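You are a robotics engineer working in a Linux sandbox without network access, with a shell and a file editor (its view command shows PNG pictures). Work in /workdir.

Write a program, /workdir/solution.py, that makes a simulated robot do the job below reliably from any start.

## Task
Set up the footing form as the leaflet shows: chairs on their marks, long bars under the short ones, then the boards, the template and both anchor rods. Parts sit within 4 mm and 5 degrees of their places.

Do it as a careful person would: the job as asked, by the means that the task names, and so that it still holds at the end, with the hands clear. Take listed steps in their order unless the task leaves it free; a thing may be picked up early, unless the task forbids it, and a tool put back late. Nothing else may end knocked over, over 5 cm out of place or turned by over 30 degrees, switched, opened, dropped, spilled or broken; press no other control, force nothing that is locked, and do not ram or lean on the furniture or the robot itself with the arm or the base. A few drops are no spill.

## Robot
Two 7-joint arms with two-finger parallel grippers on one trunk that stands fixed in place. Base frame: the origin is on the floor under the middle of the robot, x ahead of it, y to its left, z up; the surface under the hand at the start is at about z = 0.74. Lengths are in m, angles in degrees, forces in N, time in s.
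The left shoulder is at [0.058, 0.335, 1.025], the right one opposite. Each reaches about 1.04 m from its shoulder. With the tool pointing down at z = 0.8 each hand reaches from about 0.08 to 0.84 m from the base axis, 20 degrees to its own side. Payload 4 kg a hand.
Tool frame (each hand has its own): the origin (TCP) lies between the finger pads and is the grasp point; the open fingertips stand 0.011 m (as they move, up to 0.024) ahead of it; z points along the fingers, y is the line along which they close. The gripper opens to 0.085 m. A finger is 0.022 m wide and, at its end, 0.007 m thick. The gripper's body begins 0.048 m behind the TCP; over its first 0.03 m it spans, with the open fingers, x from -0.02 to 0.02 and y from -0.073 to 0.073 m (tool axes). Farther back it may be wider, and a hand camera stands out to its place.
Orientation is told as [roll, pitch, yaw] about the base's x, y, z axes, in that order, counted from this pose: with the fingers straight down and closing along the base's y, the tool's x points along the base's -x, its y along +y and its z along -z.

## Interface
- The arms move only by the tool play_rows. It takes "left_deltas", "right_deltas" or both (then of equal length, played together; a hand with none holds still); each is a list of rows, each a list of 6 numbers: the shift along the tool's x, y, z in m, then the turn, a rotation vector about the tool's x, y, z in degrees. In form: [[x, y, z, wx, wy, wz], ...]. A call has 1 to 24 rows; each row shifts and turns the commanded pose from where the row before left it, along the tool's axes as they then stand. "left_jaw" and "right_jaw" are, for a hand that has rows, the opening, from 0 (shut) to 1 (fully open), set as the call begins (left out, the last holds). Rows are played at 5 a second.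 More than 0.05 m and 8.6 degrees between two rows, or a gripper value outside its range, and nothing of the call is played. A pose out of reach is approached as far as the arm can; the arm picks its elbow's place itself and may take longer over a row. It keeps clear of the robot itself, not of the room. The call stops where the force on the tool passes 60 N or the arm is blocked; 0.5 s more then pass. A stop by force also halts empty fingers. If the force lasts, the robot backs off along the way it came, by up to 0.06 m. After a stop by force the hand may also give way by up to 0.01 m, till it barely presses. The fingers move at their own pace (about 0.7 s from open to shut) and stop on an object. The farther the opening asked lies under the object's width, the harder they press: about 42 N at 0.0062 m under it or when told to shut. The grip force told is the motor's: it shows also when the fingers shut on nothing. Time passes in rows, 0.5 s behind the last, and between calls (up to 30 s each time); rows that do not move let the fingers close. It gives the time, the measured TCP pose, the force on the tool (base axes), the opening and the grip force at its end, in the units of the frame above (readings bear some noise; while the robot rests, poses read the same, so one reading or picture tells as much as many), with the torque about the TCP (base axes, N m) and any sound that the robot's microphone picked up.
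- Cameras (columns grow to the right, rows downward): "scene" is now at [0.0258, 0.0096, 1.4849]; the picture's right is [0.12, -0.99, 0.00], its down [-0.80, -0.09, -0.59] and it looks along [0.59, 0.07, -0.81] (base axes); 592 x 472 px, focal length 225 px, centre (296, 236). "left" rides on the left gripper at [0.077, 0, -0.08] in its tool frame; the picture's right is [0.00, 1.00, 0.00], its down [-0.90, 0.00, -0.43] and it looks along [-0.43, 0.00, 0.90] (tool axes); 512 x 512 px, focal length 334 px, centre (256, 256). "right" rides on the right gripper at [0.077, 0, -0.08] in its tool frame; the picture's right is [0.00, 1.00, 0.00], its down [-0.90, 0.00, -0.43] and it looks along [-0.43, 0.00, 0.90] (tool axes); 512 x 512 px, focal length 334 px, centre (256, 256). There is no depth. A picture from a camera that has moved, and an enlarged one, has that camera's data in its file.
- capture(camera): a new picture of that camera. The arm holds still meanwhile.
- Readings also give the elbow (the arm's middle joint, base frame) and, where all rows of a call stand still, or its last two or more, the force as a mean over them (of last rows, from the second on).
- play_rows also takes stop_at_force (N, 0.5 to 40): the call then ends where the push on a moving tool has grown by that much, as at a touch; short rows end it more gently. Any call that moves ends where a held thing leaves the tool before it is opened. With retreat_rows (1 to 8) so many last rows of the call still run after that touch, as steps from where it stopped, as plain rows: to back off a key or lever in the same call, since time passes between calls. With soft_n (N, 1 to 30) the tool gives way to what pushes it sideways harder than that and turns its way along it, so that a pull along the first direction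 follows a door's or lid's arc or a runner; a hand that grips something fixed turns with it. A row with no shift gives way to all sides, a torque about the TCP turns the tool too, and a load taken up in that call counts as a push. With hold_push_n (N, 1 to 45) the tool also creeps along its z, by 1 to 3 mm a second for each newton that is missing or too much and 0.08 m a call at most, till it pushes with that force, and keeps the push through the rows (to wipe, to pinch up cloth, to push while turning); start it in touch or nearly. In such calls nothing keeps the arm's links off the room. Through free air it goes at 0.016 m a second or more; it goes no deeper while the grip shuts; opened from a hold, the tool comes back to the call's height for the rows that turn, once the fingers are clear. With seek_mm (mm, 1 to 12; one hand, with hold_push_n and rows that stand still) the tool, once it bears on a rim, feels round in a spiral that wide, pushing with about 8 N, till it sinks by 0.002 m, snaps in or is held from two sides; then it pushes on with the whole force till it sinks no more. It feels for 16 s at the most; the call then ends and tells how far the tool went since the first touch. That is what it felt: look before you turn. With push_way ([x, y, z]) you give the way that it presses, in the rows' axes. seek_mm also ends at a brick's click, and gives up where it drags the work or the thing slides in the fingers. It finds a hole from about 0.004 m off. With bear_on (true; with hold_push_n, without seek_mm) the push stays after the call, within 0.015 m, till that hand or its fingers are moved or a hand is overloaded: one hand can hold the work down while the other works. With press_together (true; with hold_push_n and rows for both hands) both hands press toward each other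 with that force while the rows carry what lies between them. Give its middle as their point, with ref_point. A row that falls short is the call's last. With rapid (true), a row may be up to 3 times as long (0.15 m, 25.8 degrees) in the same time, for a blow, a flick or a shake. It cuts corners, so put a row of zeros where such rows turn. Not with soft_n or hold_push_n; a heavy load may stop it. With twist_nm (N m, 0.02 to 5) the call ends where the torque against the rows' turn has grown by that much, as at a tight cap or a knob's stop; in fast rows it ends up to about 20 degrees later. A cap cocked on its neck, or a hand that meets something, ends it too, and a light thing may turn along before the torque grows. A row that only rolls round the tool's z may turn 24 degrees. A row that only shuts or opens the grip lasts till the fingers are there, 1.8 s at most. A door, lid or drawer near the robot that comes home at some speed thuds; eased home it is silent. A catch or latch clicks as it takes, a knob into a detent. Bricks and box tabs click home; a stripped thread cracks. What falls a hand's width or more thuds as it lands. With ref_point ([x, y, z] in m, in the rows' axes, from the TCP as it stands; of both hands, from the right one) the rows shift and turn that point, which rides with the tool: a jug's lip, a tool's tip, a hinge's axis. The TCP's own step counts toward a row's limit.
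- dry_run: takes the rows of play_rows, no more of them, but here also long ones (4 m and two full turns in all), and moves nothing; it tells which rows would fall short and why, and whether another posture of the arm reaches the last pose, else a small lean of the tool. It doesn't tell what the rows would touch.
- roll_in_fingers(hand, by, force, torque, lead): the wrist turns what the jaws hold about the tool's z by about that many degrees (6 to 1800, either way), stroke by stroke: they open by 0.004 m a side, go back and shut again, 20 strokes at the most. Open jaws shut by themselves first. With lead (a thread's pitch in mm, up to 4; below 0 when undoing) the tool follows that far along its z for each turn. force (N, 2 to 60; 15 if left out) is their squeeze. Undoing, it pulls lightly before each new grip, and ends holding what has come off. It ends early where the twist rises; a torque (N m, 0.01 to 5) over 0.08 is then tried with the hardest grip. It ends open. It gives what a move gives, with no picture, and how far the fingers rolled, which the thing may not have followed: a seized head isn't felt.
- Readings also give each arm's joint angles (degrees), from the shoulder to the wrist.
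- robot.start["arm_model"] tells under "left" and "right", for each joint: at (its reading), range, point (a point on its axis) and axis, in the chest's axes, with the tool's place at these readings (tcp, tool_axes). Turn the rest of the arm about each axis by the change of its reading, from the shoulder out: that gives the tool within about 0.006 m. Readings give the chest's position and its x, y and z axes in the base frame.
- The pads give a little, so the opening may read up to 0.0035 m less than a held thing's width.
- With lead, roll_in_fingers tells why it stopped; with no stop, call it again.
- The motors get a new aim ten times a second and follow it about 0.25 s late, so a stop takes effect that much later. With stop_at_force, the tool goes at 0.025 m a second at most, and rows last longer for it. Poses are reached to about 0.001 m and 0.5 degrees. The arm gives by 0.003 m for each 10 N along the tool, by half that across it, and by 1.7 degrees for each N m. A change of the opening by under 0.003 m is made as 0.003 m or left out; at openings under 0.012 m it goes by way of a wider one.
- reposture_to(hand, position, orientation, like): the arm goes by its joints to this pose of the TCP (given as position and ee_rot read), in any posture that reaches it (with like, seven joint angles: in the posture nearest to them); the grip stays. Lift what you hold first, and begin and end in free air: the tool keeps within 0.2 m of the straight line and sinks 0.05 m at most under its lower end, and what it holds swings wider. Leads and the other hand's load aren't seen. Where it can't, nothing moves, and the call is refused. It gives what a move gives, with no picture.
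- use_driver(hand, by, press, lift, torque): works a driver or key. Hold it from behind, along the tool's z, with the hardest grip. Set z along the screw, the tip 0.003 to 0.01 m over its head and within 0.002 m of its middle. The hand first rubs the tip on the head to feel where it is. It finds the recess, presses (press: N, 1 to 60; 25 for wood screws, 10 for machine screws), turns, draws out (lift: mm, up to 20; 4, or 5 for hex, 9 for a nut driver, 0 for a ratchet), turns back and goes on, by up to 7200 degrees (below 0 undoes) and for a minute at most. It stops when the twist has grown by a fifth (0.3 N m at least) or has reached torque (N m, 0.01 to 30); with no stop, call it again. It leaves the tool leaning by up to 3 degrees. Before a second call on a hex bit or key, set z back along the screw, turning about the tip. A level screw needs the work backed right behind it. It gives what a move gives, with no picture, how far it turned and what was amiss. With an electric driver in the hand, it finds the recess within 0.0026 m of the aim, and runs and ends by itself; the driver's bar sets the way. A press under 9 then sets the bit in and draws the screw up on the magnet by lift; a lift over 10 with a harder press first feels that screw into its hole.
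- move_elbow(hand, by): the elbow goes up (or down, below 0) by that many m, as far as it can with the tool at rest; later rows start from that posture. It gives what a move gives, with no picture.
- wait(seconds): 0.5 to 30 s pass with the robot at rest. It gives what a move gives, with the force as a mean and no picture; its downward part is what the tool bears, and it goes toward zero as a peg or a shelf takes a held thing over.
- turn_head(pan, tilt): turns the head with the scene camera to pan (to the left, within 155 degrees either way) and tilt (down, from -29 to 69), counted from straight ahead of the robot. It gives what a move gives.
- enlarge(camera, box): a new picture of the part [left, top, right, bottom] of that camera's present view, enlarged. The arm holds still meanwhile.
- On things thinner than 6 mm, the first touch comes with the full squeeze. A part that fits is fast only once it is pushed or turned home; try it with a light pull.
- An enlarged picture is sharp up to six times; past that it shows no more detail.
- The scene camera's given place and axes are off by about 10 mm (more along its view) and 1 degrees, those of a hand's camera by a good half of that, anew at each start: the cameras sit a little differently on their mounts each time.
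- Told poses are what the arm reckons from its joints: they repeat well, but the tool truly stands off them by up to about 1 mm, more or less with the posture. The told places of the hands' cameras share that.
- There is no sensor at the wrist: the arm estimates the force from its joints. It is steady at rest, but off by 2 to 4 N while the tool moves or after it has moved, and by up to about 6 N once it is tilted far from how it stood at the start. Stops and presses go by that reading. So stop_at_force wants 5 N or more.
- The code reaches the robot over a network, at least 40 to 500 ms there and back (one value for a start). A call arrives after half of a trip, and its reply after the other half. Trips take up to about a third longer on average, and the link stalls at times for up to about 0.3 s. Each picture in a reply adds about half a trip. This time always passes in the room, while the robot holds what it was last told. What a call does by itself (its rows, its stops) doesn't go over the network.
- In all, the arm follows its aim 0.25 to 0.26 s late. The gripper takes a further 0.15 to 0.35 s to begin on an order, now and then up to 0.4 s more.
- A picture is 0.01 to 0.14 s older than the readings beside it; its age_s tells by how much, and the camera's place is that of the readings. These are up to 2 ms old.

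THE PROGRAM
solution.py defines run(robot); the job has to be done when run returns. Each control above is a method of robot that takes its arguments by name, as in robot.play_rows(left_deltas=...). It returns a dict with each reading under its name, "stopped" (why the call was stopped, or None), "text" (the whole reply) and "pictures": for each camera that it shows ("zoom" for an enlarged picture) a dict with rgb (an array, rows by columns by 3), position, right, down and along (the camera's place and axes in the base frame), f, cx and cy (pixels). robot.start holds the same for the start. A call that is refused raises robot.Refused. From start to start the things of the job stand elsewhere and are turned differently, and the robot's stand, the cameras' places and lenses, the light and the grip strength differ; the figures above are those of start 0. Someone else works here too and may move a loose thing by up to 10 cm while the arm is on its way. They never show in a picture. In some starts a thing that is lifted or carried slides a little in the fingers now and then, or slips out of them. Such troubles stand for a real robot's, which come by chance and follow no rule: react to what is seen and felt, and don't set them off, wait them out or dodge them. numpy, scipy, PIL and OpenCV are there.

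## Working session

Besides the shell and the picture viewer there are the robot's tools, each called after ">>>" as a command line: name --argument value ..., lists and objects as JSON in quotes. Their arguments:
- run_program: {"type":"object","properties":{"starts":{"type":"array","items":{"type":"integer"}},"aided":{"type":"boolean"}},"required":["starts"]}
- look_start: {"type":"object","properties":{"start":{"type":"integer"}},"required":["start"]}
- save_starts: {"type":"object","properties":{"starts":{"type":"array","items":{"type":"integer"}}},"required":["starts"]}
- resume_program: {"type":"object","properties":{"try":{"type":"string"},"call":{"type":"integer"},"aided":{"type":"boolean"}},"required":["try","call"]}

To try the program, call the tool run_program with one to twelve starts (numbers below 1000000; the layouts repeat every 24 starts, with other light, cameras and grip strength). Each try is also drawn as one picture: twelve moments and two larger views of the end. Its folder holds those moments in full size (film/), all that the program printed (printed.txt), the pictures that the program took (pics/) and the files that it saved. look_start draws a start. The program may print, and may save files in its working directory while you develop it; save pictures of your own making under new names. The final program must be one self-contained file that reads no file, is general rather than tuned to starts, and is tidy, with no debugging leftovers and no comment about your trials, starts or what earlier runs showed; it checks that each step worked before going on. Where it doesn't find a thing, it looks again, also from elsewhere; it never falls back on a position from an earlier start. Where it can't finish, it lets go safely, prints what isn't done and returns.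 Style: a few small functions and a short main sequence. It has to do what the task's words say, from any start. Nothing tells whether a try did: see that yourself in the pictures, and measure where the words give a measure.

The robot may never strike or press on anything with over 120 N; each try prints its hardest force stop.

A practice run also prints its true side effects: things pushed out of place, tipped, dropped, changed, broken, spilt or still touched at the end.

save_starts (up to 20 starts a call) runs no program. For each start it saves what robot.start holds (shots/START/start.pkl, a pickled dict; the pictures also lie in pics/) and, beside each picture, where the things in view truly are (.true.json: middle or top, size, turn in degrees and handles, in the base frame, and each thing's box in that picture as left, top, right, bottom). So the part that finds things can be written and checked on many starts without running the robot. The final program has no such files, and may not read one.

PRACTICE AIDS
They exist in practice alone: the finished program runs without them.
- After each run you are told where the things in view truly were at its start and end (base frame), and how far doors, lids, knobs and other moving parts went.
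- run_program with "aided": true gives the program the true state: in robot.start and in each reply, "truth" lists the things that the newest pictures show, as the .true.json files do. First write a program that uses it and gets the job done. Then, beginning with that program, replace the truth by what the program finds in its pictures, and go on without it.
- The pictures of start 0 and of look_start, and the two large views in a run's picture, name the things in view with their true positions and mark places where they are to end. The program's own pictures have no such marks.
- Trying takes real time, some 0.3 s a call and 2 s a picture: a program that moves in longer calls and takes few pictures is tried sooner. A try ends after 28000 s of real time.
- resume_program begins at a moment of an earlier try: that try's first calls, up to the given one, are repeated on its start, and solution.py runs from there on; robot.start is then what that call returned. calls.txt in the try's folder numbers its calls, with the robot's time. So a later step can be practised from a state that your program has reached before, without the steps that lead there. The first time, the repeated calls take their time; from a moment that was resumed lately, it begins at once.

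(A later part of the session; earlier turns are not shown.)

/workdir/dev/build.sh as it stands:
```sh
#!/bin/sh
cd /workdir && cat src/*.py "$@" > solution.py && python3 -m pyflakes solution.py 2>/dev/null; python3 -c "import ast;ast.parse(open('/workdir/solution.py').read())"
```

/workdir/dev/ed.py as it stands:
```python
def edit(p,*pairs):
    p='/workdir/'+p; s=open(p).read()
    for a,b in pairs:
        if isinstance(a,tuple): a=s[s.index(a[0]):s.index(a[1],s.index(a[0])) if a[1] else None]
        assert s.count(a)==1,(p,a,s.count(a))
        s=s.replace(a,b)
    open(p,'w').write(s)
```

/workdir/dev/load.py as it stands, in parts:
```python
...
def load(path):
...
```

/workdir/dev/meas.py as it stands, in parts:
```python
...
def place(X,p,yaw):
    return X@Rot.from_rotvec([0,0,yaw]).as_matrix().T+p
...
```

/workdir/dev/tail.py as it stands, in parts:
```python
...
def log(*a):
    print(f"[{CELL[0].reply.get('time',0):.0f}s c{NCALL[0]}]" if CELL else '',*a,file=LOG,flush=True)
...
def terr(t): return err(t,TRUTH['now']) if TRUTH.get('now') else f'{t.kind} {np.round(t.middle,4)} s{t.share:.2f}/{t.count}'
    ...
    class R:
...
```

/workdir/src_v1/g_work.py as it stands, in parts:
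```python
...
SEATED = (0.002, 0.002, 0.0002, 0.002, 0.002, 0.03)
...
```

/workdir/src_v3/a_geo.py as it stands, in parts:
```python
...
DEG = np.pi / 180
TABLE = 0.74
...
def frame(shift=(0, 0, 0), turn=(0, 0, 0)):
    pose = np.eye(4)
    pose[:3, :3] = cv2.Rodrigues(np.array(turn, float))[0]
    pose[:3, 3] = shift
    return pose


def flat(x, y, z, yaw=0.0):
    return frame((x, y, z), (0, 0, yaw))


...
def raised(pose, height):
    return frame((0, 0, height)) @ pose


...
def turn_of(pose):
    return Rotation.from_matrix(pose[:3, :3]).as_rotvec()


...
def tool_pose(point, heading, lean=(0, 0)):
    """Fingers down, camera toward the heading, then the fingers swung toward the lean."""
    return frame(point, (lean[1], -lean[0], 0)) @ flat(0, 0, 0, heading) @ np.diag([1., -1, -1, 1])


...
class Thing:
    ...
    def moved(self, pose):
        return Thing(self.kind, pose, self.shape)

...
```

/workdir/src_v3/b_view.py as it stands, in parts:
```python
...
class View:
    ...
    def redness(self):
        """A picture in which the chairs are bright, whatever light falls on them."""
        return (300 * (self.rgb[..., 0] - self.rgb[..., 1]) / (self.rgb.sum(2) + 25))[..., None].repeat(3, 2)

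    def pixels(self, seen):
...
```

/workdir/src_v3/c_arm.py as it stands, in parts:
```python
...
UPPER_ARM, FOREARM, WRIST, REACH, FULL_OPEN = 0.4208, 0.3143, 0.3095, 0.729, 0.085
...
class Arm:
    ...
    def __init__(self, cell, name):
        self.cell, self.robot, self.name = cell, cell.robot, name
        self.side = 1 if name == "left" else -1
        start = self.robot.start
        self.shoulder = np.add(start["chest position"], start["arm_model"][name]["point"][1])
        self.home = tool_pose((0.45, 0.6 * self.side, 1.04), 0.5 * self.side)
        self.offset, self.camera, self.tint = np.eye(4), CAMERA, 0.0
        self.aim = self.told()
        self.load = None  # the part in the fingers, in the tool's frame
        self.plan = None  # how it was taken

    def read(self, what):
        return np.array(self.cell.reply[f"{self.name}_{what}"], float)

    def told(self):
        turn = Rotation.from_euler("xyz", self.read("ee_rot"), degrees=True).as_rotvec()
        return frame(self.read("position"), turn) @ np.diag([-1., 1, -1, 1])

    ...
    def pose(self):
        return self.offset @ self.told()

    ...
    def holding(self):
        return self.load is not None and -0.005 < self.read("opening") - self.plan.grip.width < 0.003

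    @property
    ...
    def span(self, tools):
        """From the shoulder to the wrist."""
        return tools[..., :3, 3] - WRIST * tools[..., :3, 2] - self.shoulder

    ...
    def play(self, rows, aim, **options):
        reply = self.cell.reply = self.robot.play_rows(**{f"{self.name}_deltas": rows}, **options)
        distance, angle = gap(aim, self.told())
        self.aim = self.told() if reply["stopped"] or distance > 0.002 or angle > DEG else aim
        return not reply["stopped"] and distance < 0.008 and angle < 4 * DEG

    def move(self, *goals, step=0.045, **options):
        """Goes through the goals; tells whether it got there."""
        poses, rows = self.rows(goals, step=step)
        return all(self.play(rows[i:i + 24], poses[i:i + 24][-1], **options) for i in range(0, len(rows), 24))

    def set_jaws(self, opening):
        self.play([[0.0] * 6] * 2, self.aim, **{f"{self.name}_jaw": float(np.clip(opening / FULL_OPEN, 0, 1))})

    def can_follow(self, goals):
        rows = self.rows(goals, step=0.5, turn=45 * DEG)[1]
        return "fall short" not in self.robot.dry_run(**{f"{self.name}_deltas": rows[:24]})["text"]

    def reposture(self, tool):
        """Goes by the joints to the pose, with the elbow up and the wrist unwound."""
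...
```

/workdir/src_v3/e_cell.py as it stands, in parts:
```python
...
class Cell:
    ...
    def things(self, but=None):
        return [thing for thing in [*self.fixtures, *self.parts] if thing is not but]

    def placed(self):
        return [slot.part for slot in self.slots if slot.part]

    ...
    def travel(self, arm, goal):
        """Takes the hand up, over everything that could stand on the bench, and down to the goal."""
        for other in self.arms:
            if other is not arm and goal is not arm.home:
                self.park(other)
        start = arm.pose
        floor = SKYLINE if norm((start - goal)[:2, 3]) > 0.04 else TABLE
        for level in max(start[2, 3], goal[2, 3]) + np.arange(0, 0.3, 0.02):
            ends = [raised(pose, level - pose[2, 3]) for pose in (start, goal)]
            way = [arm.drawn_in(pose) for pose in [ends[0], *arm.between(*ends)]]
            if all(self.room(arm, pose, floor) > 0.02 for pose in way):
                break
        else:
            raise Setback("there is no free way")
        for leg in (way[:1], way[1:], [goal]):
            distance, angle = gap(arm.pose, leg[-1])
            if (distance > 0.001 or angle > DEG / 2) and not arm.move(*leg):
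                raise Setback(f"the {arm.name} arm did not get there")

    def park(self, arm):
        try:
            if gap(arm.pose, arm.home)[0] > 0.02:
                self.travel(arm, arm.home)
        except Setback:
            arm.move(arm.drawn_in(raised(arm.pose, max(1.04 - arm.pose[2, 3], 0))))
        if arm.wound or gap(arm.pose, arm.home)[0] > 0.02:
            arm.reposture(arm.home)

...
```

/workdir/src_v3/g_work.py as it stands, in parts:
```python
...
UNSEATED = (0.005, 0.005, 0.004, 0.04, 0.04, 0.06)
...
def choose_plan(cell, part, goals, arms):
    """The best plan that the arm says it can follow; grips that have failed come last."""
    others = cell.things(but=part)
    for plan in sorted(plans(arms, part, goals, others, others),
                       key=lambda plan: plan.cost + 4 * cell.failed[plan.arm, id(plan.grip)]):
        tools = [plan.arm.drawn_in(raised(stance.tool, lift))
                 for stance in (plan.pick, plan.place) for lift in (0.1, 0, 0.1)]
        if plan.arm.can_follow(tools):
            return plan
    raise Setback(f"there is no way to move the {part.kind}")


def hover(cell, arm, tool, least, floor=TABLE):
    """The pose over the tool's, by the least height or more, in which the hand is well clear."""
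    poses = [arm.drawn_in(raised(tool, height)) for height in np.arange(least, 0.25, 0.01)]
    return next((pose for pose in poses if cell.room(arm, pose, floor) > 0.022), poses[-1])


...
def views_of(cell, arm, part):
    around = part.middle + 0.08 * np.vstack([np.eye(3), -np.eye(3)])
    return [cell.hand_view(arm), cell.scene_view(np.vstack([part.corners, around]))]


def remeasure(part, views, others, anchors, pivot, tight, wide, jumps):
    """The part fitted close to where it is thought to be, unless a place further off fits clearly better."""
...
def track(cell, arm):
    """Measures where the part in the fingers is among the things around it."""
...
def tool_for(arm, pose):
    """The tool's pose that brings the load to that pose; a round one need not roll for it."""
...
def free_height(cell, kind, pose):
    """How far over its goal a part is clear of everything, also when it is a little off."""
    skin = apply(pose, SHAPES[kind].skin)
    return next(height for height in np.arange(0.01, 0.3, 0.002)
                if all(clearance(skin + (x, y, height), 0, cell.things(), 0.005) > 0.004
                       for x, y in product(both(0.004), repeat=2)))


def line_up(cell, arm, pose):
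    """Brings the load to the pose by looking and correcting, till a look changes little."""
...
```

```bash
cd /workdir
python3 - <<'E'
exec(open('dev/ed.py').read())
edit('src/b_view.py',('''        """A picture in which the chairs are bright, whatever light falls on them."""
        return (300 * (self.rgb[..., 0] - self.rgb[..., 1]) / (self.rgb.sum(2) + 25))[..., None].repeat(3, 2)
''','''        """A picture in which only the chairs stand out, whatever light falls on them."""
        rgb = self.rgb / np.float32(np.exp(self.tint))
        return np.maximum(300 * (rgb[..., :1] - rgb[..., 1:2]) / (rgb.sum(2, keepdims=True) + 25), 25).repeat(3, 2)
'''))
edit('src/c_arm.py',('''        self.aim = self.told()
        self.load = None''','''        self.aim, self.asked = self.told(), FULL_OPEN
        self.load = None'''),
('''        return self.load is not None and -0.005 < self.read("opening") - self.plan.grip.width < 0.003
''','''        """Whether the fingers have stopped at the width of the part."""
        width = self.plan.grip.width if self.load else 0
        return (self.asked + width) / 2 < self.read("opening") < width + 0.003
'''),
('''        self.play([[0.0] * 6] * 2, self.aim, **{f"{self.name}_jaw": float(np.clip(opening / FULL_OPEN, 0, 1))})
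''','''        self.asked = float(np.clip(opening, 0, FULL_OPEN))
        self.play([[0.0] * 6] * 2, self.aim, **{f"{self.name}_jaw": self.asked / FULL_OPEN})
'''))
edit('src/e_cell.py',('''        for other in self.arms:
            if other is not arm and goal is not arm.home:
                self.park(other)
        start = arm.pose
''','''        if goal is not arm.home:
            self.make_way(arm)
        start = arm.pose
'''),('''    def park(self, arm):
''','''    def make_way(self, arm):
        self.park(next(other for other in self.arms if other is not arm))

    def park(self, arm):
'''))
edit('src/g_work.py',('''        if plan.arm.can_follow(tools):
''','''        cell.make_way(plan.arm)
        if plan.arm.can_follow(tools):
'''))
E
cat > dev/exp_long.py <<'E'

# ---- experiment: long board insertion
def truth(robot,*names):
    T=robot.capture(camera='scene')['truth']
    return [(np.round(np.array(t['centre'])*1000).astype(int).tolist(),t['yaw'],t.get('tilt')) for t in T if t['name'] in names and t['centre'][2]>0.79]
def insert(cell,plan):
    arm,goal,kind=plan.arm,plan.place.part,plan.arm.load.kind
    height=free_height(cell,kind,goal)
    cell.travel(arm,hover(cell,arm,goal@inv(arm.load.pose),height+0.01))
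    log('free height',height,truth(cell.robot,'short form board'))
    for dx,dy,dyaw in TRIALS:
        line_up(cell,arm,raised(goal,height))
        g=goal@flat(dx/1000,dy/1000,0,dyaw*DEG); tool=tool_for(arm,g)
        arm.move(raised(tool,height),step=0.005); f0=arm.read('force'); m0=arm.read('moment')
        log('TRIAL',dx,dy,dyaw,'F',f0,'M',m0)
        for h in (0.046,0.042,0.038,0.032):
            ok=arm.move(raised(tool,h),step=0.002,stop_at_force=10)
            log('    h',h,ok,np.round((arm.pose-tool)[:3,3]*1000,1),np.round(arm.read('force')-f0,1),np.round(arm.read('moment')-m0,2))
            if h==0.038:
                before=arm.load.pose; track(cell,arm); d=turn_of(inv(before)@arm.load.pose)/DEG; log('    turned',d.round(1),truth(cell.robot,'short form board','long form board'))
                if abs(d).max()>1: break
        arm.move(raised(tool,height),step=0.004)
        views=views_of(cell,arm,arm.load.moved(arm.pose@arm.load.pose))
        for t in cell.placed():
            if t.kind=='short board':
                f=remeasure(t,views,cell.things(but=t)+[arm.load.moved(arm.pose@arm.load.pose)],[cell.base],frame(t.middle),SEATED,UNSEATED,[])
                log('    short',terr(f),np.round((f.at-t.at)*1000,1))
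    raise KeyError('done')
TRIALS=[(0,0,0),(1,0,0),(-1,0,0),(0,1,0),(0,-1,0),(2,0,0),(-2,0,0),(0,2,0),(0,-2,0),(0,0,0.8),(3,0,0),(0,3,0)]
RESUME='/workdir/runs/015_start94/s477.pkl'
E
ls runs/015_start94/s*.pkl | tr '\n' ' '; sed -n 474,482p runs/015_start94/calls.txt; dev/build.sh dev/common.py dev/tail.py dev/exp_long.py
```

```text
runs/015_start94/s115.pkl runs/015_start94/s142.pkl runs/015_start94/s169.pkl runs/015_start94/s207.pkl runs/015_start94/s237.pkl runs/015_start94/s268.pkl runs/015_start94/s327.pkl runs/015_start94/s357.pkl runs/015_start94/s387.pkl runs/015_start94/s408.pkl runs/015_start94/s445.pkl runs/015_start94/s477.pkl runs/015_start94/s587.pkl runs/015_start94/s615.pkl runs/015_start94/s646.pkl runs/015_start94/s677.pkl runs/015_start94/s711.pkl runs/015_start94/s738.pkl runs/015_start94/s768.pkl runs/015_start94/s88.pkl 474 704.6 s play_rows
475 705.5 s play_rows
476 705.6 s capture
477 705.9 s enlarge
478 707.0 s dry_run
479 709.4 s play_rows
480 710.5 s play_rows
481 710.6 s capture
482 711.0 s dry_run
```

>>> resume_program --try "015_start94" --call 477 --aided true

```text
start 94: the program ran to its end; ended at 946 s after 195 calls; force stops 0; side effects: form board3 is still touched; picture: runs/016_start94/film.png
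truly, at the start (base frame, m): casting board middle [0.648, 0.046, 0.753], turned 0.0 degrees; bar chair middle [0.593, -0.458, 0.77], turned -70.0 degrees; bar chair middle [0.801, -0.215, 0.77], turned 73.0 degrees; bar chair middle [0.513, -0.431, 0.77], turned -50.0 degrees; bar chair middle [0.844, -0.435, 0.77], turned -53.0 degrees; long rebar middle [0.58, -0.173, 0.759], turned -3.0 degrees; long rebar middle [0.576, -0.257, 0.759], turned -3.0 degrees; short rebar middle [0.438, -0.168, 0.746], turned 89.0 degrees; short rebar middle [0.574, -0.299, 0.759], turned -3.0 degrees; short form board middle [0.605, 0.272, 0.792], turned -3.0 degrees; short form board middle [0.652, 0.327, 0.792], turned 1.0 degrees; long form board middle [0.651, 0.376, 0.784], turned -2.0 degrees; long form board middle [0.643, 0.434, 0.784], turned -5.0 degrees; anchor template middle [0.625, 0.595, 0.749], turned -171.0 degrees; anchor rod middle [0.704, -0.432, 0.753], turned -2.0 degrees; anchor rod middle [0.778, -0.286, 0.753], turned 5.0 degrees
truly, at the end (base frame, m): casting board middle [0.648, 0.046, 0.753], turned 0.0 degrees; bar chair middle [0.723, 0.096, 0.782], turned -91.0 degrees; bar chair middle [0.722, -0.004, 0.782], turned 90.0 degrees; bar chair middle [0.573, -0.003, 0.782], turned 0.0 degrees; bar chair middle [0.574, 0.096, 0.782], turned 0.0 degrees; long rebar middle [0.648, 0.096, 0.788], turned 0.0 degrees; long rebar middle [0.649, -0.004, 0.788], turned 0.0 degrees; short rebar middle [0.721, 0.045, 0.801], turned 89.0 degrees; short rebar middle [0.574, 0.047, 0.801], turned 90.0 degrees; short form board middle [0.527, 0.051, 0.804], turned -96.0 degrees; short form board middle [0.769, 0.049, 0.804], turned -90.0 degrees; long form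 board middle [0.647, -0.062, 0.892], turned 0.0 degrees; long form board middle [0.643, 0.434, 0.784], turned -5.0 degrees; anchor rod middle [0.704, -0.432, 0.753], turned -2.0 degrees; anchor rod middle [0.583, -0.459, 0.753], turned -21.0 degrees; bar rest middle [0.577, -0.238, 0.751], turned -93.0 degrees
EXC KeyError('done')
filled 10 setbacks 1 real 343s cpu 15s
```

```bash
cd /workdir; cut -c1-230 runs/016_start94/log.txt | grep -v "^ *File\|^    [a-z]"
```

```text
[706s c477] FILL long board [ 0.648 -0.066  0.752]
[711s c481]   look long board [0.8 0.6 0. ] dy0.1 s0.95/118 78/245 #1
[711s c482]  plan long board [0.652 0.377 0.74 ] l 0.0 g[-3. 87.] [c0.0 lean15 tw-7 L0.521 o37] [c0.0 lean15 tw39 L0.656 o37]
[727s c493] free height 0.094 [([511, 46, 804], -90.0, 0), ([785, 45, 804], -90.0, 0)]
[727s c495]   track long board [ 0.7 -0.2 -0.8] dy0.2 s0.86/274 fits 1 inhand [-0.3  0.1  0.2] [-0.2 -0.1 -0.3] open 0.0192 #2
[730s c497] TRIAL 0 0 0 F [ 0.4 -1.2 -3. ] M [0.31 0.01 0.13]
[736s c498]     h 0.046 True [-0.  -0.4 45. ] [0.  0.7 1.1] [-0.18  0.09 -0.03]
[736s c499]     h 0.042 True [ 0.4 -0.6 41.7] [ 0.1 -0.3  1.6] [0.06 0.12 0.06]
[738s c500]     h 0.038 True [ 0.1 -0.1 38.8] [0.8 0.7 1.7] [-0.02  0.13  0.08]
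[738s c502]   track long board [ 0.1 -0.4  0.3] dy-0.1 s0.82/248 fits 1 inhand [-0.9 -0.2  0.6] [-0.4 -0.1 -0.3] open 0.0192 #3
[738s c503]     turned [-0.1  0.  -0.1] [([511, 46, 804], -90.0, 0), ([785, 45, 804], -90.0, 0), ([648, -65, 835], 0.0, 0)]
[740s c504]     h 0.032 True [ 0.1 -0.2 32.5] [-0.2 -0.2  1.1] [ 0.02 -0.01  0.25]
[744s c507]     short short board [-0.6  1.2  0.4] dy0.3 s0.84/180 [-0.4 -0.4 -0. ]
[744s c507]     short short board [ 0.5 -0.2  0.4] dy0.3 s0.89/150 [ 0.   0.7 -0. ]
[744s c509]   track long board [-0.2  0.4 -0.8] dy0.8 s0.89/274 fits 1 inhand [-1.1 -0.7  0.7] [-0.2 -0.2 -0.3] open 0.0188 #4
[747s c511] TRIAL 1 0 0 F [ 0.4 -0.5 -1.8] M [0.17 0.06 0.09]
[752s c512]     h 0.046 True [ 0.4 -0.3 46. ] [ 0.4 -0.5  0.7] [0.16 0.08 0.11]
[753s c513]     h 0.042 True [ 0.5 -0.4 41.8] [1.9 0.4 0.2] [0.15 0.23 0.08]
[754s c514]     h 0.038 True [ 0.  -0.5 40.1] [0.  0.  3.9] [0.11 0.25 0.09]
[754s c516]   track long board [-0.7  0.4 -1.6] dy0.8 s0.90/259 fits 1 inhand [-0.8 -0.1  0.6] [-0.2 -0.3 -0.3] open 0.0188 #5
[754s c517]     turned [ 0.1  0.1 -0. ] [([511, 46, 804], -90.0, 0), ([784, 44, 804], -90.0, 0), ([650, -67, 837], -1.0, 1)]
[757s c518]     h 0.032 True [ 0.   0.4 30.4] [ 0.2  0.2 -1.3] [ 0.11  0.33 -0.11]
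[761s c521]     short short board [-0.1  1.4  0.4] dy-0.1 s0.88/188 [-0.9 -0.3 -0. ]
[761s c521]     short short board [ 0.6 -0.8  0.4] dy0.6 s0.91/147 [ 1.1  0.2 -0. ]
[761s c523]   track long board [ 0.1 -0.3 -1.1] dy0.2 s0.90/273 fits 1 inhand [-0.2  0.1  0.3] [-0.  -0.5 -0.1] open 0.0188 #6
[764s c525] TRIAL -1 0 0 F [ 1.1 -1.2 -2.9] M [0.41 0.15 0.13]
[770s c526]     h 0.046 True [ 0.7  0.1 47.2] [-0.5  0.2  0. ] [-0.14 -0.04  0.03]
[771s c527]     h 0.042 True [ 0.9 -0.  42.8] [-0.8  0.9  0.7] [-0.22 -0.07 -0.08]
[772s c528]     h 0.038 True [ 1.6 -0.3 39.5] [ 1.5 -0.4  2. ] [-0.18  0.27 -0.02]
[772s c530]   track long board [ 0.9  0.1 -0.7] dy0.1 s0.88/253 fits 1 inhand [-0.1 -0.2  0.6] [-0.5 -0.6 -0.1] open 0.0188 #7
[772s c531]     turned [-0.4  0.1 -0. ] [([511, 46, 805], -90.0, 1), ([784, 44, 804], -90.0, 0), ([648, -66, 837], 0.0, 0)]
[774s c532]     h 0.032 True [-0.1  0.3 30.9] [-0.1 -0.8  2.3] [ 0.   -0.04  0.08]
[778s c535]     short short board [-0.1  0.4  0.4] dy0.2 s0.82/182 [-2.  -0.2  0. ]
[778s c535]     short short board [-0.  -0.4  0.4] dy-0.2 s0.94/151 [-0.6  0.5 -0. ]
[778s c537]   track long board [ 1.   0.9 -0.2] dy0.7 s0.91/264 fits 1 inhand [ 0.6 -0.6  0.6] [-0.6 -1.  -0.2] open 0.0188 #8
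[781s c539] TRIAL 0 1 0 F [ 0.5 -1.  -2.2] M [0.3  0.01 0.06]
[787s c540]     h 0.046 True [-0.6  1.3 45.3] [-0.2 -0.1  0.3] [0.04 0.16 0.15]
[788s c541]     h 0.042 True [-0.8  1.3 42.3] [-0.7 -1.  -0.5] [0.09 0.   0.14]
[789s c542]     h 0.038 True [-0.8  0.4 39. ] [-1.  -1.6  2.1] [-0.14 -0.32 -0.06]
[789s c544]   track long board [ 0.6  0.5 -1.2] dy0.2 s0.84/242 fits 1 inhand [ 0.1 -0.3  0.8] [-0.6 -0.9 -0.1] open 0.0188 #9
[789s c545]     turned [ 0.  -0.1 -0.1] [([511, 46, 804], -90.0, 0), ([783, 45, 804], -90.0, 0), ([647, -65, 836], 0.0, 1)]
[792s c546]     h 0.032 True [-0.8  1.  33.2] [-0.3  1.8  0.1] [-0.05  0.05  0.1 ]
[796s c549]     short short board [0.2 0.1 0.4] dy0.8 s0.78/189 [-0.6  1.5 -0. ]
[796s c549]     short short board [ 0.3 -0.5  0.4] dy0.4 s0.91/151 [ 0.8  0.4 -0. ]
[796s c551]   track long board [-1.2  0.2 -2.3] dy0.3 s0.84/270 fits 1 inhand [-0.6  0.3  1. ] [-0.1 -0.5  0.1] open 0.0188 #10
[800s c553] TRIAL 0 -1 0 F [ 0.2 -1.5 -0.7] M [0.38 0.13 0.24]
[805s c554]     h 0.046 True [ 0.   0.3 46.6] [ 0.7 -0.2 -0.8] [ 0.08  0.03 -0.06]
[806s c555]     h 0.042 True [ 0.   0.7 42.6] [-0.2  0.8 -1.9] [-0.06 -0.04 -0.15]
[808s c556]     h 0.038 True [ 0.1  0.6 38.8] [ 0.7  0.6 -1.9] [-0.01  0.01 -0.08]
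[808s c558]   track long board [-1.7 -0.5 -3.4] dy0.2 s0.87/251 fits 1 inhand [-2.7 -0.1  1.8] [-0.2  0.3  0.1] open 0.0188 #11
[808s c559]     turned [-0.2 -0.8  0. ] [([513, 46, 804], -90.0, 0), ([784, 47, 804], -89.0, 0), ([649, -65, 837], 0.0, 2)]
[810s c560]     h 0.032 True [-0.6  0.5 34.1] [-1.4  0.5  0.7] [ 0.08 -0.16 -0.02]
[814s c563]     short short board [-0.2  0.8  0.4] dy0.2 s0.82/174 [-1.   1.2 -0. ]
[814s c563]     short short board [-0.3 -0.3  0.4] dy-0.0 s0.94/150 [ 2.2 -0.4 -0. ]
[814s c565]   track long board [-3.2 -0.4 -2.8] dy0.2 s0.88/277 fits 1 inhand [-4.4  0.4  2.5] [0.1 1.  0.3] open 0.0188 #12
[816s c568]   track long board [-3.  -0.5 -4.2] dy0.2 s0.87/285 fits 1 inhand [-4.2  0.4  2.4] [0.2 1.1 0.3] open 0.0188 #13
[818s c570] TRIAL 2 0 0 F [ 0.4 -2.3 -2. ] M [ 0.5  -0.03  0.18]
[824s c571]     h 0.046 True [-0.7  0.2 47.4] [-0.7  0.7 -0.1] [-0.03  0.15 -0.05]
[825s c572]     h 0.042 True [-0.4 -0.  43.3] [ 1.3  1.3 -0.7] [-0.21  0.27 -0.03]
[826s c573]     h 0.038 True [-0.4  0.1 40. ] [0.2 1.6 0.6] [-0.32  0.41 -0.03]
[826s c575]   track long board [-2.7  0.2 -3.6] dy0.4 s0.87/269 fits 1 inhand [-3.9  0.3  2.2] [0.2 1.2 0.1] open 0.0188 #14
[826s c576]     turned [-0.1 -0.1  0.2] [([514, 45, 805], -89.0, 0), ([784, 46, 804], -89.0, 0), ([653, -66, 840], 0.0, 1)]
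[829s c577]    play failed left stopped in row 4 (left hand): the force on the tool changed by as much as was asked; the commanded pose now lies on the row's line, as far along as th [0.0073 0.0063] [ 31.7  56.5 -15.9  49.4  24.5 
[829s c577]     h 0.032 False [-0.8 -0.4 39.2] [-1.5 -0.2  1.4] [-0.02  0.04  0.02]
[832s c580]     short short board [-0.5  0.5  0.4] dy0.2 s0.91/215 [-1.3  0.9 -0. ]
[832s c580]     short short board [-0.2 -0.6  0.4] dy0.0 s0.91/154 [ 2.3 -0.7 -0. ]
[832s c582]   track long board [-2.  -0.6 -2.8] dy0.2 s0.88/284 fits 1 inhand [-3.6  0.5  2. ] [0.2 1.1 0.2] open 0.0188 #15
[836s c584] TRIAL -2 0 0 F [-0.5 -1.3 -2.7] M [ 0.36 -0.11  0.11]
[841s c585]     h 0.046 True [-0.5 -0.3 46.1] [ 1.9 -1.   0.1] [0.1  0.26 0.05]
[842s c586]     h 0.042 True [ 0.1 -0.4 41.9] [1.3 1.1 0.3] [-0.17  0.24  0.05]
[843s c587]     h 0.038 True [-0.3 -0.5 40.2] [ 2.5 -0.4  2.4] [0.03 0.42 0.12]
[843s c589]   track long board [-1.2  0.1 -2.9] dy0.4 s0.87/269 fits 1 inhand [-2.5 -0.   1.5] [0.1 0.8 0.1] open 0.0188 #16
[843s c590]     turned [-0.2  0.3  0.1] [([513, 45, 805], -89.0, 1), ([784, 46, 804], -89.0, 0), ([648, -66, 839], 0.0, 0)]
[846s c591]     h 0.032 True [-0.3 -0.1 29.9] [ 0.5 -0.8  0.5] [0.09 0.22 0.12]
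[850s c594]     short short board [0.1 1.  0.4] dy0.0 s0.89/189 [-1.7  0.4 -0. ]
[850s c594]     short short board [-0.1 -1.3  0.4] dy0.0 s0.89/155 [ 0.3 -0.4 -0. ]
[850s c596]   track long board [-0.5 -0.5 -1.5] dy0.4 s0.86/277 fits 1 inhand [-1.4 -0.2  1.2] [-0.1  0.3 -0. ] open 0.0188 #17
[852s c599]   track long board [ 0.2  0.3 -1.8] dy0.4 s0.86/274 fits 1 inhand [-1.2  0.6  1.2] [-0.2  0.1 -0.1] open 0.0188 #18
[854s c601] TRIAL 0 2 0 F [ 0.1 -2.2 -2.4] M [ 0.49 -0.05  0.14]
[860s c602]     h 0.046 True [ 0.2  0.4 48. ] [0.9 0.  0.7] [0.06 0.31 0.1 ]
[861s c603]     h 0.042 True [ 0.3  0.5 41.9] [ 0.1  0.8 -0.7] [-0.12  0.2   0.03]
[862s c604]     h 0.038 True [ 0.2 -0.4 39.5] [ 0.4 -0.5  3. ] [-0.22  0.28  0.07]
[862s c606]   track long board [-0.4  0.2 -2.2] dy0.3 s0.81/237 fits 1 inhand [-1.1  0.4  1.1] [ 0.1 -0.1 -0.2] open 0.0188 #19
[862s c607]     turned [0.2 0.2 0.2] [([512, 46, 804], -90.0, 0), ([784, 45, 804], -89.0, 0), ([649, -64, 838], 0.0, 0)]
[864s c608]     h 0.032 True [-1.6 -0.6 33. ] [-2.  -0.5  4.2] [-0.15  0.06  0.03]
[868s c611]     short short board [-0.1  0.6  0.4] dy0.3 s0.79/218 [-1.9  3.  -0. ]
[868s c611]     short short board [ 0.4 -5.   0.4] dy0.2 s0.62/143 [ 2.9 -0.1 -0. ]
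[868s c613]   track long board [-1.9 -0.8 -2.3] dy-0.2 s0.87/277 fits 1 inhand [-2.   0.3  1.5] [-0.5  0.4  0.1] open 0.0188 #20
[871s c616]   track long board [-1.9  0.1 -2.2] dy0.2 s0.84/274 fits 1 inhand [-2.3  0.1  1.6] [-0.6  0.9  0.1] open 0.0188 #21
[873s c618] TRIAL 0 -2 0 F [ 1.9 -1.4 -1.4] M [0.4  0.43 0.14]
[879s c619]     h 0.046 True [-1.2 -0.2 48.8] [-4.4  0.6  3.2] [-0.1  -0.5   0.19]
[880s c620]     h 0.042 True [-1.  -1.2 47.6] [-7.9  0.1  9.4] [ 0.01 -0.19  0.37]
[882s c621]    play failed left None [0.0083 0.0076] [ 32.6  56.3 -15.   48.6  24.   66.5 -48. ] [-7.4 -0.1 17.3]
[882s c621]     h 0.038 False [ 0.4 -1.3 46.1] [-9.3  1.3 18.7] [-0.11 -0.08  0.36]
[882s c623]   track long board [-1.4 -0.3 -4.2] dy-0.3 s0.89/268 fits 1 inhand [-3.1  0.2  1.8] [-0.5  1.5 -0.3] open 0.0192 #22
[882s c624]     turned [-0.  -0.6  0.4] [([513, 50, 805], -89.0, 1), ([780, 47, 805], -86.0, 1), ([650, -69, 846], 1.0, 2)]
[885s c625]    play failed left None [0.0118 0.0057] [ 32.2  57.7 -14.6  50.   24.4  63.9 -47.9] [ 6.7 -3.   4.4]
[885s c625]     h 0.032 False [ 6.   3.8 22.5] [ 4.8 -1.6  5.8] [ 0.   -0.25  0.14]
[889s c628]     short short board [4.5 2.9 0.4] dy0.3 s0.29/162 [-3.3  1.3 -0. ]
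[889s c628]     short short board [-10.6  -7.4   0.4] dy7.4 s0.25/160 [-0.1 -1.5  0. ]
[889s c630]   track long board [ 2.3  0.5 -3.7] dy-0.0 s0.92/284 fits 2 inhand [ 1.4 -0.1 -1.3] [-0.3 -2.9 -0.3] open 0.0188 #23
[892s c633]   track long board [ 2.   0.1 -3.6] dy0.4 s0.88/267 fits 1 inhand [ 1.1 -0.1 -1.1] [-0.5 -2.8 -0.2] open 0.0188 #24
[894s c635] TRIAL 0 0 0.8 F [ 1.1 -1.1 -3. ] M [0.32 0.14 0.03]
[899s c636]    play failed left stopped in row 21 (left hand): the force on the tool changed by as much as was asked; the commanded pose now lies on the row's line, as far along as t [0.0159 0.0058] [ 33.3  52.9 -14.5  54.6  26.9 
[899s c636]     h 0.046 False [ 0.2  0.2 61.9] [-1.3  0.3  3.4] [-0.11 -0.14  0.01]
[901s c637]    play failed left stopped in row 7 (left hand): the force on the tool changed by as much as was asked; the commanded pose now lies on the row's line, as far along as th [0.0184 0.0057] [ 33.3  53.2 -14.4  54.1  26.6 
[901s c637]     h 0.042 False [ 1.7  0.1 60.4] [-1.1  0.1  1.5] [-0.13 -0.19  0.16]
[904s c638]    play failed left stopped in row 9 (left hand): the force on the tool changed by as much as was asked; the commanded pose now lies on the row's line, as far along as th [0.0159 0.0075] [ 33.2  53.3 -14.3  55.2  26.6 
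[904s c638]     h 0.038 False [ 0.3 -0.5 53.9] [ 0.2 -1.2  2.1] [ 0.1  -0.17 -0.03]
[904s c640]   track long board [ 0.3 -0.3 -1.8] dy0.3 s0.90/278 fits 2 inhand [ 2.5 -0.3 -3.3] [ -0.6 -13.2  -0. ] open 0.0188 #25
[904s c641]     turned [-0.1 10.4 -0.2] [([522, 51, 805], -99.0, 1), ([771, 45, 805], -90.0, 0), ([644, -66, 855], 0.0, 10)]
[908s c644]     short short board [14.3 -0.7  0.4] dy-0.2 s0.24/212 [-2.6  0.6  0. ]
[908s c644]     short short board [-12.2  -6.2   0.4] dy8.9 s0.20/154 [-0.7 -0.3  0. ]
[908s c646]   track long board [ 0.4  0.4 -1.8] dy0.6 s0.86/282 fits 1 inhand [ 2.  -0.4 -3.2] [ -0.6 -13.2  -0.1] open 0.0188 #26
[912s c648] TRIAL 3 0 0 F [ 1.6 -1.8 -2.8] M [0.46 0.07 0.25]
[916s c649]    play failed left stopped in row 21 (left hand): the force on the tool changed by as much as was asked; the commanded pose now lies on the row's line, as far along as t [0.0152 0.0126] [ 39.   48.   -6.5  69.1  34.8 
[916s c649]     h 0.046 False [ 1.1  1.6 61.1] [-1.1  2.3  1.2] [-0.08 -0.11 -0.09]
[918s c650]    play failed left stopped in row 7 (left hand): the force on the tool changed by as much as was asked; the commanded pose now lies on the row's line, as far along as th [0.0161 0.0031] [ 38.7  48.5  -6.9  68.3  34.1 
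[918s c650]     h 0.042 False [ 0.7  1.1 58.1] [-1.  -0.1  3. ] [ 0.07 -0.2   0.17]
[920s c651]    play failed left stopped in row 6 (left hand): the force on the tool changed by as much as was asked; the commanded pose now lies on the row's line, as far along as th [0.0181 0.0144] [ 38.3  48.8  -7.3  67.7  33.5 
[920s c651]     h 0.038 False [ 0.9  1.3 56.1] [-1.2 -0.3 -0.2] [ 0.   -0.08  0.04]
[920s c653]   track long board [ 2.3  0.1 -2.8] dy0.2 s0.80/251 fits 2 inhand [ 2.5  0.2 -3.1] [ -0.7 -13.2  -0.1] open 0.0188 #27
[920s c654]     turned [-0.1 -0.  -0. ] [([528, 50, 805], -98.0, 5), ([768, 47, 804], -90.0, 0), ([651, -65, 856], 0.0, 3)]
[925s c655]    play failed left stopped in row 13 (left hand): the force on the tool changed by as much as was asked; the commanded pose now lies on the row's line, as far along as t [0.0105 0.0055] [ 39.4  49.2  -5.7  70.1  34.7 
[925s c655]     h 0.032 False [-0.4  0.9 42.5] [-2.   0.7  1.7] [ 0.02 -0.23  0.03]
[928s c658]     short short board [13.7 -0.5  0.4] dy1.1 s0.26/224 [-2.1 -0.1 -0. ]
[928s c658]     short short board [-17.1  -6.3   0.4] dy7.5 s0.24/120 [-1.6 -1.4 -0. ]
[928s c660]   track long board [ 2.4 -0.  -2.9] dy0.2 s0.84/255 fits 1 inhand [ 2.3 -0.  -3. ] [ -0.5 -13.2  -0.2] open 0.0188 #28
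[931s c662] TRIAL 0 3 0 F [ 0.8 -2.2 -1.5] M [0.47 0.03 0.28]
[937s c663]     h 0.046 True [ 1.7  0.5 45.6] [ 0.1  0.6 -1.9] [-0.08  0.05 -0.08]
[938s c664]     h 0.042 True [ 1.7  0.7 41.9] [-0.2  1.  -1.6] [-0.2   0.   -0.15]
[939s c665]     h 0.038 True [ 2.5  0.7 41.3] [0.3 2.  3.8] [-0.22 -0.06 -0.09]
[939s c667]   track long board [ 0.6 -0.1 -3.1] dy-0.1 s0.75/220 fits 2 inhand [ 1.6  0.  -2.9] [ -0.6 -12.9   0. ] open 0.0188 #29
[939s c668]     turned [-0.  -0.3 -0.2] [([527, 50, 804], -96.0, 0), ([769, 48, 804], -90.0, 0), ([650, -62, 840], 0.0, 1)]
[942s c669]    play failed left stopped in row 5 (left hand): the force on the tool changed by as much as was asked; the commanded pose now lies on the row's line, as far along as th [0.0094 0.0098] [ 39.6  48.7  -4.6  71.4  34.  
[942s c669]     h 0.032 False [ 2.5  0.6 41.1] [-0.6  1.2  1.4] [-0.07 -0.21 -0.07]
[946s c672]     short short board [13.6 -4.9  0.4] dy1.3 s0.36/235 [-2.3 -1.5 -0. ]
[946s c672]     short short board [-17.2  -7.4   0.4] dy7.5 s0.28/137 [-1.7 -1.5 -0. ]
[946s c672] Traceback (most recent call last):
         ~~~~^^^^^^^
    ~~~~~^^^^^^
           ~^^^^^^^^
    ~~~~^^^^^^^^^^^^^^^^^^^^^^^^^^^^^^^^^^^^^^^^^^^^^^^^^^^^^^^^^^
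           ~^^^^^^^^
                ~~~~~~~~~^^^^^^^^^^^^^^^^^^^^^^^^^^^^^^^^^^^^^^^^^^^^^^^^^^^^
                                                          ~~~~~~^^^^^^^^^^^^
KeyError: 'done'

[946s c672] filled 10 setbacks 1 real 343s cpu 15s
```

```bash
cd /workdir; cat > dev/exp_aim.py <<'E'

def build(cell):
    arm=cell.arms[0]; R=cell.robot
    def show(tag,goal):
        log(tag,'stopped:',cell.reply['stopped'],'| err',np.round((arm.told()-goal)[:3,3]*1000,1),'J',arm.read('joint angles'),'F',arm.read('force'))
        log('   TEXT',[l for l in cell.reply['text'].split('\n') if not l.startswith(('left_','right_','chest','truth','head','time'))][:6])
    def raw(rows,**k): cell.reply=R.play_rows(right_deltas=rows,**k)
    cell.travel(arm,tool_pose((0.5,-0.6,0.80),-0.3)); arm.set_jaws(0.02)
    g=arm.aim; show('free',g)
    z=g[2,3]-0.024-TABLE
    n=int((z+0.008)/0.004); raw([[0,0,(z+0.008)/n,0,0,0]]*n); g=g@frame((0,0,z+0.008)); show('pressed 8mm',g)
    raw([[0,0,-0.01,0,0,0]]*3); g=g@frame((0,0,-0.03)); show('back',g)
    raw([[0.001,0,0.004,0,0,0]]*10,stop_at_force=8); show('stop',g); t=arm.told()
    raw([[0,0,-0.01,0,0,0]]*3); show('back from told',t@frame((0,0,-0.03)))
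    arm.aim=arm.told(); arm.reposture(tool_pose((0.7,-0.6,0.95),-0.3)); g=arm.aim
    raw([[0.02,0,0,0,0,0]]*8); g=g@frame((0.16,0,0)); show('out of reach',g); t=arm.told(); log(norm(arm.span(t)))
    raw([[-0.02,0,0,0,0,0]]*8); show('back: vs commanded',g@frame((-0.16,0,0))); show('back: vs told',t@frame((-0.16,0,0)))
    arm.reposture(tool_pose((0.7,-0.6,0.95),-0.3)); g=arm.aim
    for i in range(8):
        d=[0.02]*2 if i==0 else [0.003]
        while i==0 and norm(arm.span(g@frame((sum(d)+0.003,0,0))))<0.722: d+=[0.003] if norm(arm.span(g@frame((sum(d)+0.03,0,0))))>0.722 else [0.02]
        raw([[x,0,0,0,0,0] for x in d]); g=g@frame((sum(d),0,0)); show(f'L {norm(arm.span(g)):.4f}',g)
    arm.aim=arm.told()
    arm.reposture(tool_pose((0.55,-0.6,0.95),-0.3)); g=arm.aim
    for k in range(3):
      for d in ((0,0,0.004),(0,0,-0.004),(0.002,0,0),(0,0.002,0)):
        raw([[*d,0,0,0]]*3); g=g@frame(3*np.array(d)); e=(arm.told()-g)[:3,3]*1000
        raw([[0]*6]*3); e2=(arm.told()-g)[:3,3]*1000
        raw([[0]*6]*5); log('step',d,e.round(1),e2.round(1),((arm.told()-g)[:3,3]*1000).round(1),np.round(turn_of(inv(g)@arm.told())/DEG,2))
    raise KeyError('done')
RESUME='/workdir/runs/015_start94/s477.pkl'
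E
dev/build.sh dev/common.py dev/tail.py dev/exp_aim.py
```

```text
(no output)
```

>>> resume_program --try "015_start94" --call 477 --aided false

```text
start 94: the program ran to its end; ended at 798 s after 59 calls; force stops 0; side effects: none; picture: runs/017_start94/film.png
truly, at the start (base frame, m): casting board middle [0.648, 0.046, 0.753], turned 0.0 degrees; bar chair middle [0.593, -0.458, 0.77], turned -70.0 degrees; bar chair middle [0.801, -0.215, 0.77], turned 73.0 degrees; bar chair middle [0.513, -0.431, 0.77], turned -50.0 degrees; bar chair middle [0.844, -0.435, 0.77], turned -53.0 degrees; long rebar middle [0.58, -0.173, 0.759], turned -3.0 degrees; long rebar middle [0.576, -0.257, 0.759], turned -3.0 degrees; short rebar middle [0.438, -0.168, 0.746], turned 89.0 degrees; short rebar middle [0.574, -0.299, 0.759], turned -3.0 degrees; short form board middle [0.605, 0.272, 0.792], turned -3.0 degrees; short form board middle [0.652, 0.327, 0.792], turned 1.0 degrees; long form board middle [0.651, 0.376, 0.784], turned -2.0 degrees; long form board middle [0.643, 0.434, 0.784], turned -5.0 degrees; anchor template middle [0.625, 0.595, 0.749], turned -171.0 degrees; anchor rod middle [0.704, -0.432, 0.753], turned -2.0 degrees; anchor rod middle [0.778, -0.286, 0.753], turned 5.0 degrees
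truly, at the end (base frame, m): casting board middle [0.648, 0.046, 0.753], turned 0.0 degrees; bar chair middle [0.723, 0.096, 0.782], turned -90.0 degrees; bar chair middle [0.722, -0.004, 0.782], turned 90.0 degrees; bar chair middle [0.573, -0.003, 0.782], turned 0.0 degrees; bar chair middle [0.574, 0.096, 0.782], turned 0.0 degrees; long rebar middle [0.648, 0.096, 0.788], turned 0.0 degrees; long rebar middle [0.648, -0.004, 0.788], turned 0.0 degrees; short rebar middle [0.722, 0.045, 0.801], turned 90.0 degrees; short rebar middle [0.573, 0.047, 0.801], turned 90.0 degrees; short form board middle [0.511, 0.046, 0.804], turned -90.0 degrees; short form board middle [0.785, 0.045, 0.804], turned -90.0 degrees; long form board middle [0.651, 0.376, 0.784], turned -2.0 degrees; long form board middle [0.643, 0.434, 0.784], turned -5.0 degrees; anchor template middle [0.625, 0.595, 0.749], turned -171.0 degrees; anchor rod middle [0.704, -0.432, 0.753], turned -2.0 degrees; anchor rod middle [0.583, -0.459, 0.753], turned -21.0 degrees
EXC KeyError('done')
filled 10 setbacks 1 real 55s cpu 1s
```

```bash
cd /workdir; cut -c1-600 runs/017_start94/log.txt | grep -v "^ *File\|^    [a-z]\|~~\|TEXT \[\]"
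```

```text
[716s c483] free stopped: None | err [ 1.2 -1.   0.1] J [-10.   47.9  36.6  91.  -33.5  52.5  41.3] F [-0.6 -1.   0.6]
[716s c483]    TEXT ["right joints allow a turn about the tool's z of: [240.0, -210.0]"]
[719s c484] pressed 8mm stopped: None | err [ 1.  -1.2  8.2] J [-11.7  51.1  33.9  92.1 -35.6  48.   43. ] F [-3.3  2.2 14.9]
[719s c484]    TEXT ["right joints allow a turn about the tool's z of: [240.0, -210.0]"]
[721s c485] back stopped: None | err [ 1.1 -0.4  0.3] J [-10.8  48.9  35.1  91.7 -33.8  50.4  41.5] F [-0.3 -2.1  0.2]
[721s c485]    TEXT ["right joints allow a turn about the tool's z of: [240.0, -210.0]"]
[723s c486] stop stopped: stopped in row 8 (right hand): the force on the tool changed by as much as was asked; the commanded pose now lies on the row's line, as far along as the tool got | err [  7.   -2.7 -21.9] J [-11.3  51.7  34.3  90.8 -35.5  48.9  42.3] F [ 0.3 -1.7  1.1]
[723s c486]    TEXT ["right joints allow a turn about the tool's z of: [240.0, -210.0]", "stopped in row 8 (right hand): the force on the tool changed by as much as was asked; the commanded pose now lies on the row's line, as far along as the tool got"]
[724s c487] back from told stopped: None | err [-0.6  0.1  0.4] J [-10.5  48.8  35.7  90.1 -33.3  52.1  40.7] F [2.6 0.  0.1]
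[724s c487]    TEXT ["right joints allow a turn about the tool's z of: [240.0, -210.0]"]
[730s c489] out of reach stopped: None | err [-150.3   46.7   -0.4] J [-22.3  70.1  32.3   2.1 -31.8 108.    6.2] F [-0.7 -2.   1.3]
[730s c489]    TEXT ['right hand out of reach, approached as far as the arm can: row 1 (row 1: joint 4 at its end (1 is at the shoulder); short by 0.017 m and 0.0 degrees)', "right joints allow a turn about the tool's z of: [180.0, -160.0]"]
[730s c489] 0.7344313788725009
[732s c490] back: vs commanded stopped: None | err [-150.6   47.5   -1.2] J [ -1.2  39.4  43.4  76.6 -27.1  74.   27.9] F [ 1.3 -1.   0.9]
[732s c490]    TEXT ["right joints allow a turn about the tool's z of: [230.0, -210.0]"]
[732s c490] back: vs told stopped: None | err [-0.3  0.8 -0.2] J [ -1.2  39.4  43.4  76.6 -27.1  74.   27.9] F [ 1.3 -1.   0.9]
[732s c490]    TEXT ["right joints allow a turn about the tool's z of: [230.0, -210.0]"]
[737s c492] L 0.7701 stopped: None | err [-35.6  10.2  -1.2] J [-22.3  70.   31.1   2.3 -30.7 107.8   6.3] F [ 0.2 -0.6  2. ]
[737s c492]    TEXT ['right hand out of reach, approached as far as the arm can: row 1 (row 1: joint 4 at its end (1 is at the shoulder); short by 0.017 m and 0.0 degrees)', "right joints allow a turn about the tool's z of: [180.0, -160.0]"]
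[738s c493] L 0.7730 stopped: None | err [-36.9  11.5  -1.7] J [-22.4  70.4  31.1   1.4 -30.8 108.    6. ] F [-0.8 -0.8  0.4]
[738s c493]    TEXT ["right joints allow a turn about the tool's z of: [180.0, -170.0]"]
[739s c494] L 0.7758 stopped: None | err [-39.6  12.4  -1.6] J [-22.4  70.4  31.1   1.4 -30.8 108.    6. ] F [-0.7 -0.8  0.3]
[739s c494]    TEXT ['right hand out of reach, approached as far as the arm can: row 1 (row 1: joint 4 at its end (1 is at the shoulder); short by 0.004 m and 0.0 degrees)', "right joints allow a turn about the tool's z of: [180.0, -160.0]"]
[740s c495] L 0.7787 stopped: None | err [-41.4  12.2  -1.8] J [-22.2  70.1  31.9   2.2 -31.4 107.3   6.3] F [-0.2 -0.4  2.2]
[740s c495]    TEXT ["right joints allow a turn about the tool's z of: [180.0, -170.0]"]
[741s c496] L 0.7815 stopped: None | err [-44.1  13.1  -2. ] J [-22.2  70.1  31.9   2.2 -31.4 107.3   6.3] F [-0.2 -0.4  2. ]
[741s c496]    TEXT ['right hand out of reach, approached as far as the arm can: row 1 (row 1: joint 4 at its end (1 is at the shoulder); short by 0.004 m and 0.0 degrees)', "right joints allow a turn about the tool's z of: [180.0, -160.0]"]
[742s c497] L 0.7844 stopped: None | err [-45.3  14.5  -1.9] J [-22.1  69.9  31.8   2.8 -31.4 106.7   6.4] F [ 0.1 -2.   2.4]
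[742s c497]    TEXT ["right joints allow a turn about the tool's z of: [180.0, -170.0]"]
[743s c498] L 0.7872 stopped: None | err [-48.2  15.1  -2.1] J [-22.1  69.9  31.8   2.8 -31.4 106.7   6.4] F [ 0.2 -2.1  2.5]
[743s c498]    TEXT ['right hand out of reach, approached as far as the arm can: row 1 (row 1: joint 4 at its end (1 is at the shoulder); short by 0.004 m and 0.0 degrees)', "right joints allow a turn about the tool's z of: [180.0, -160.0]"]
[744s c499] L 0.7901 stopped: None | err [-49.7  14.9  -2.7] J [-22.3  70.3  31.7   1.9 -31.5 106.8   6.1] F [ 1.5 -1.2  1.1]
[744s c499]    TEXT ["right joints allow a turn about the tool's z of: [180.0, -170.0]"]
[752s c503] step (0, 0, 0.004) [ 0.  -0.4 -0.3] [ 0.1 -0.4  0. ] [ 0.1 -0.4 -0.1] [ 0.  -0.1  0.1]
[756s c506] step (0, 0, -0.004) [ 0.1 -0.5 -0.1] [ 0.1 -0.5 -0.5] [ 0.1 -0.5 -0.4] [ 0.1 -0.1  0.1]
[760s c509] step (0.002, 0, 0) [-0.1  0.1 -0.5] [-0.1 -0.  -0.1] [-0.2 -0.  -0.2] [ 0.  -0.1  0.1]
[764s c512] step (0, 0.002, 0) [ 0.2 -0.5  0. ] [ 0.  -0.6  0.1] [ 0.  -0.5  0.1] [ 0.  -0.1  0.1]
[769s c515] step (0, 0, 0.004) [ 0.1 -0.4 -0.5] [ 0.  -0.5 -0.2] [ 0.  -0.5 -0.2] [ 0.  -0.1  0.1]
[773s c518] step (0, 0, -0.004) [-0.1 -0.4 -0.4] [ 0.  -0.4 -0.5] [ 0.  -0.4 -0.5] [ 0.1 -0.1  0.1]
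[777s c521] step (0.002, 0, 0) [-0.4 -0.  -0.8] [-0.5 -0.1 -0.7] [-0.5 -0.1 -0.7] [ 0.  -0.1  0.1]
[781s c524] step (0, 0.002, 0) [ 0.3 -0.7 -0.5] [ 0.2 -0.7 -0.5] [ 0.1 -0.7 -0.5] [ 0.  -0.1  0.1]
[785s c527] step (0, 0, 0.004) [-0.5 -0.1 -0.6] [-0.2 -0.2 -0.1] [-0.2 -0.2 -0.1] [ 0.  -0.1  0.1]
[789s c530] step (0, 0, -0.004) [-0.4  0.1 -0.6] [-0.2  0.  -0.6] [-0.2  0.  -0.5] [ 0.  -0.1  0.1]
[794s c533] step (0.002, 0, 0) [-0.1 -0.  -0.2] [-0.1 -0.   0.1] [-0.1 -0.   0. ] [ 0.  -0.1  0.1]
[798s c536] step (0, 0.002, 0) [ 0.2 -0.7 -0.5] [ 0.3 -0.4 -0.2] [ 0.3 -0.4 -0.3] [ 0.  -0.1  0.1]
[798s c536] Traceback (most recent call last):
KeyError: 'done'

[798s c536] filled 10 setbacks 1 real 55s cpu 1s
```

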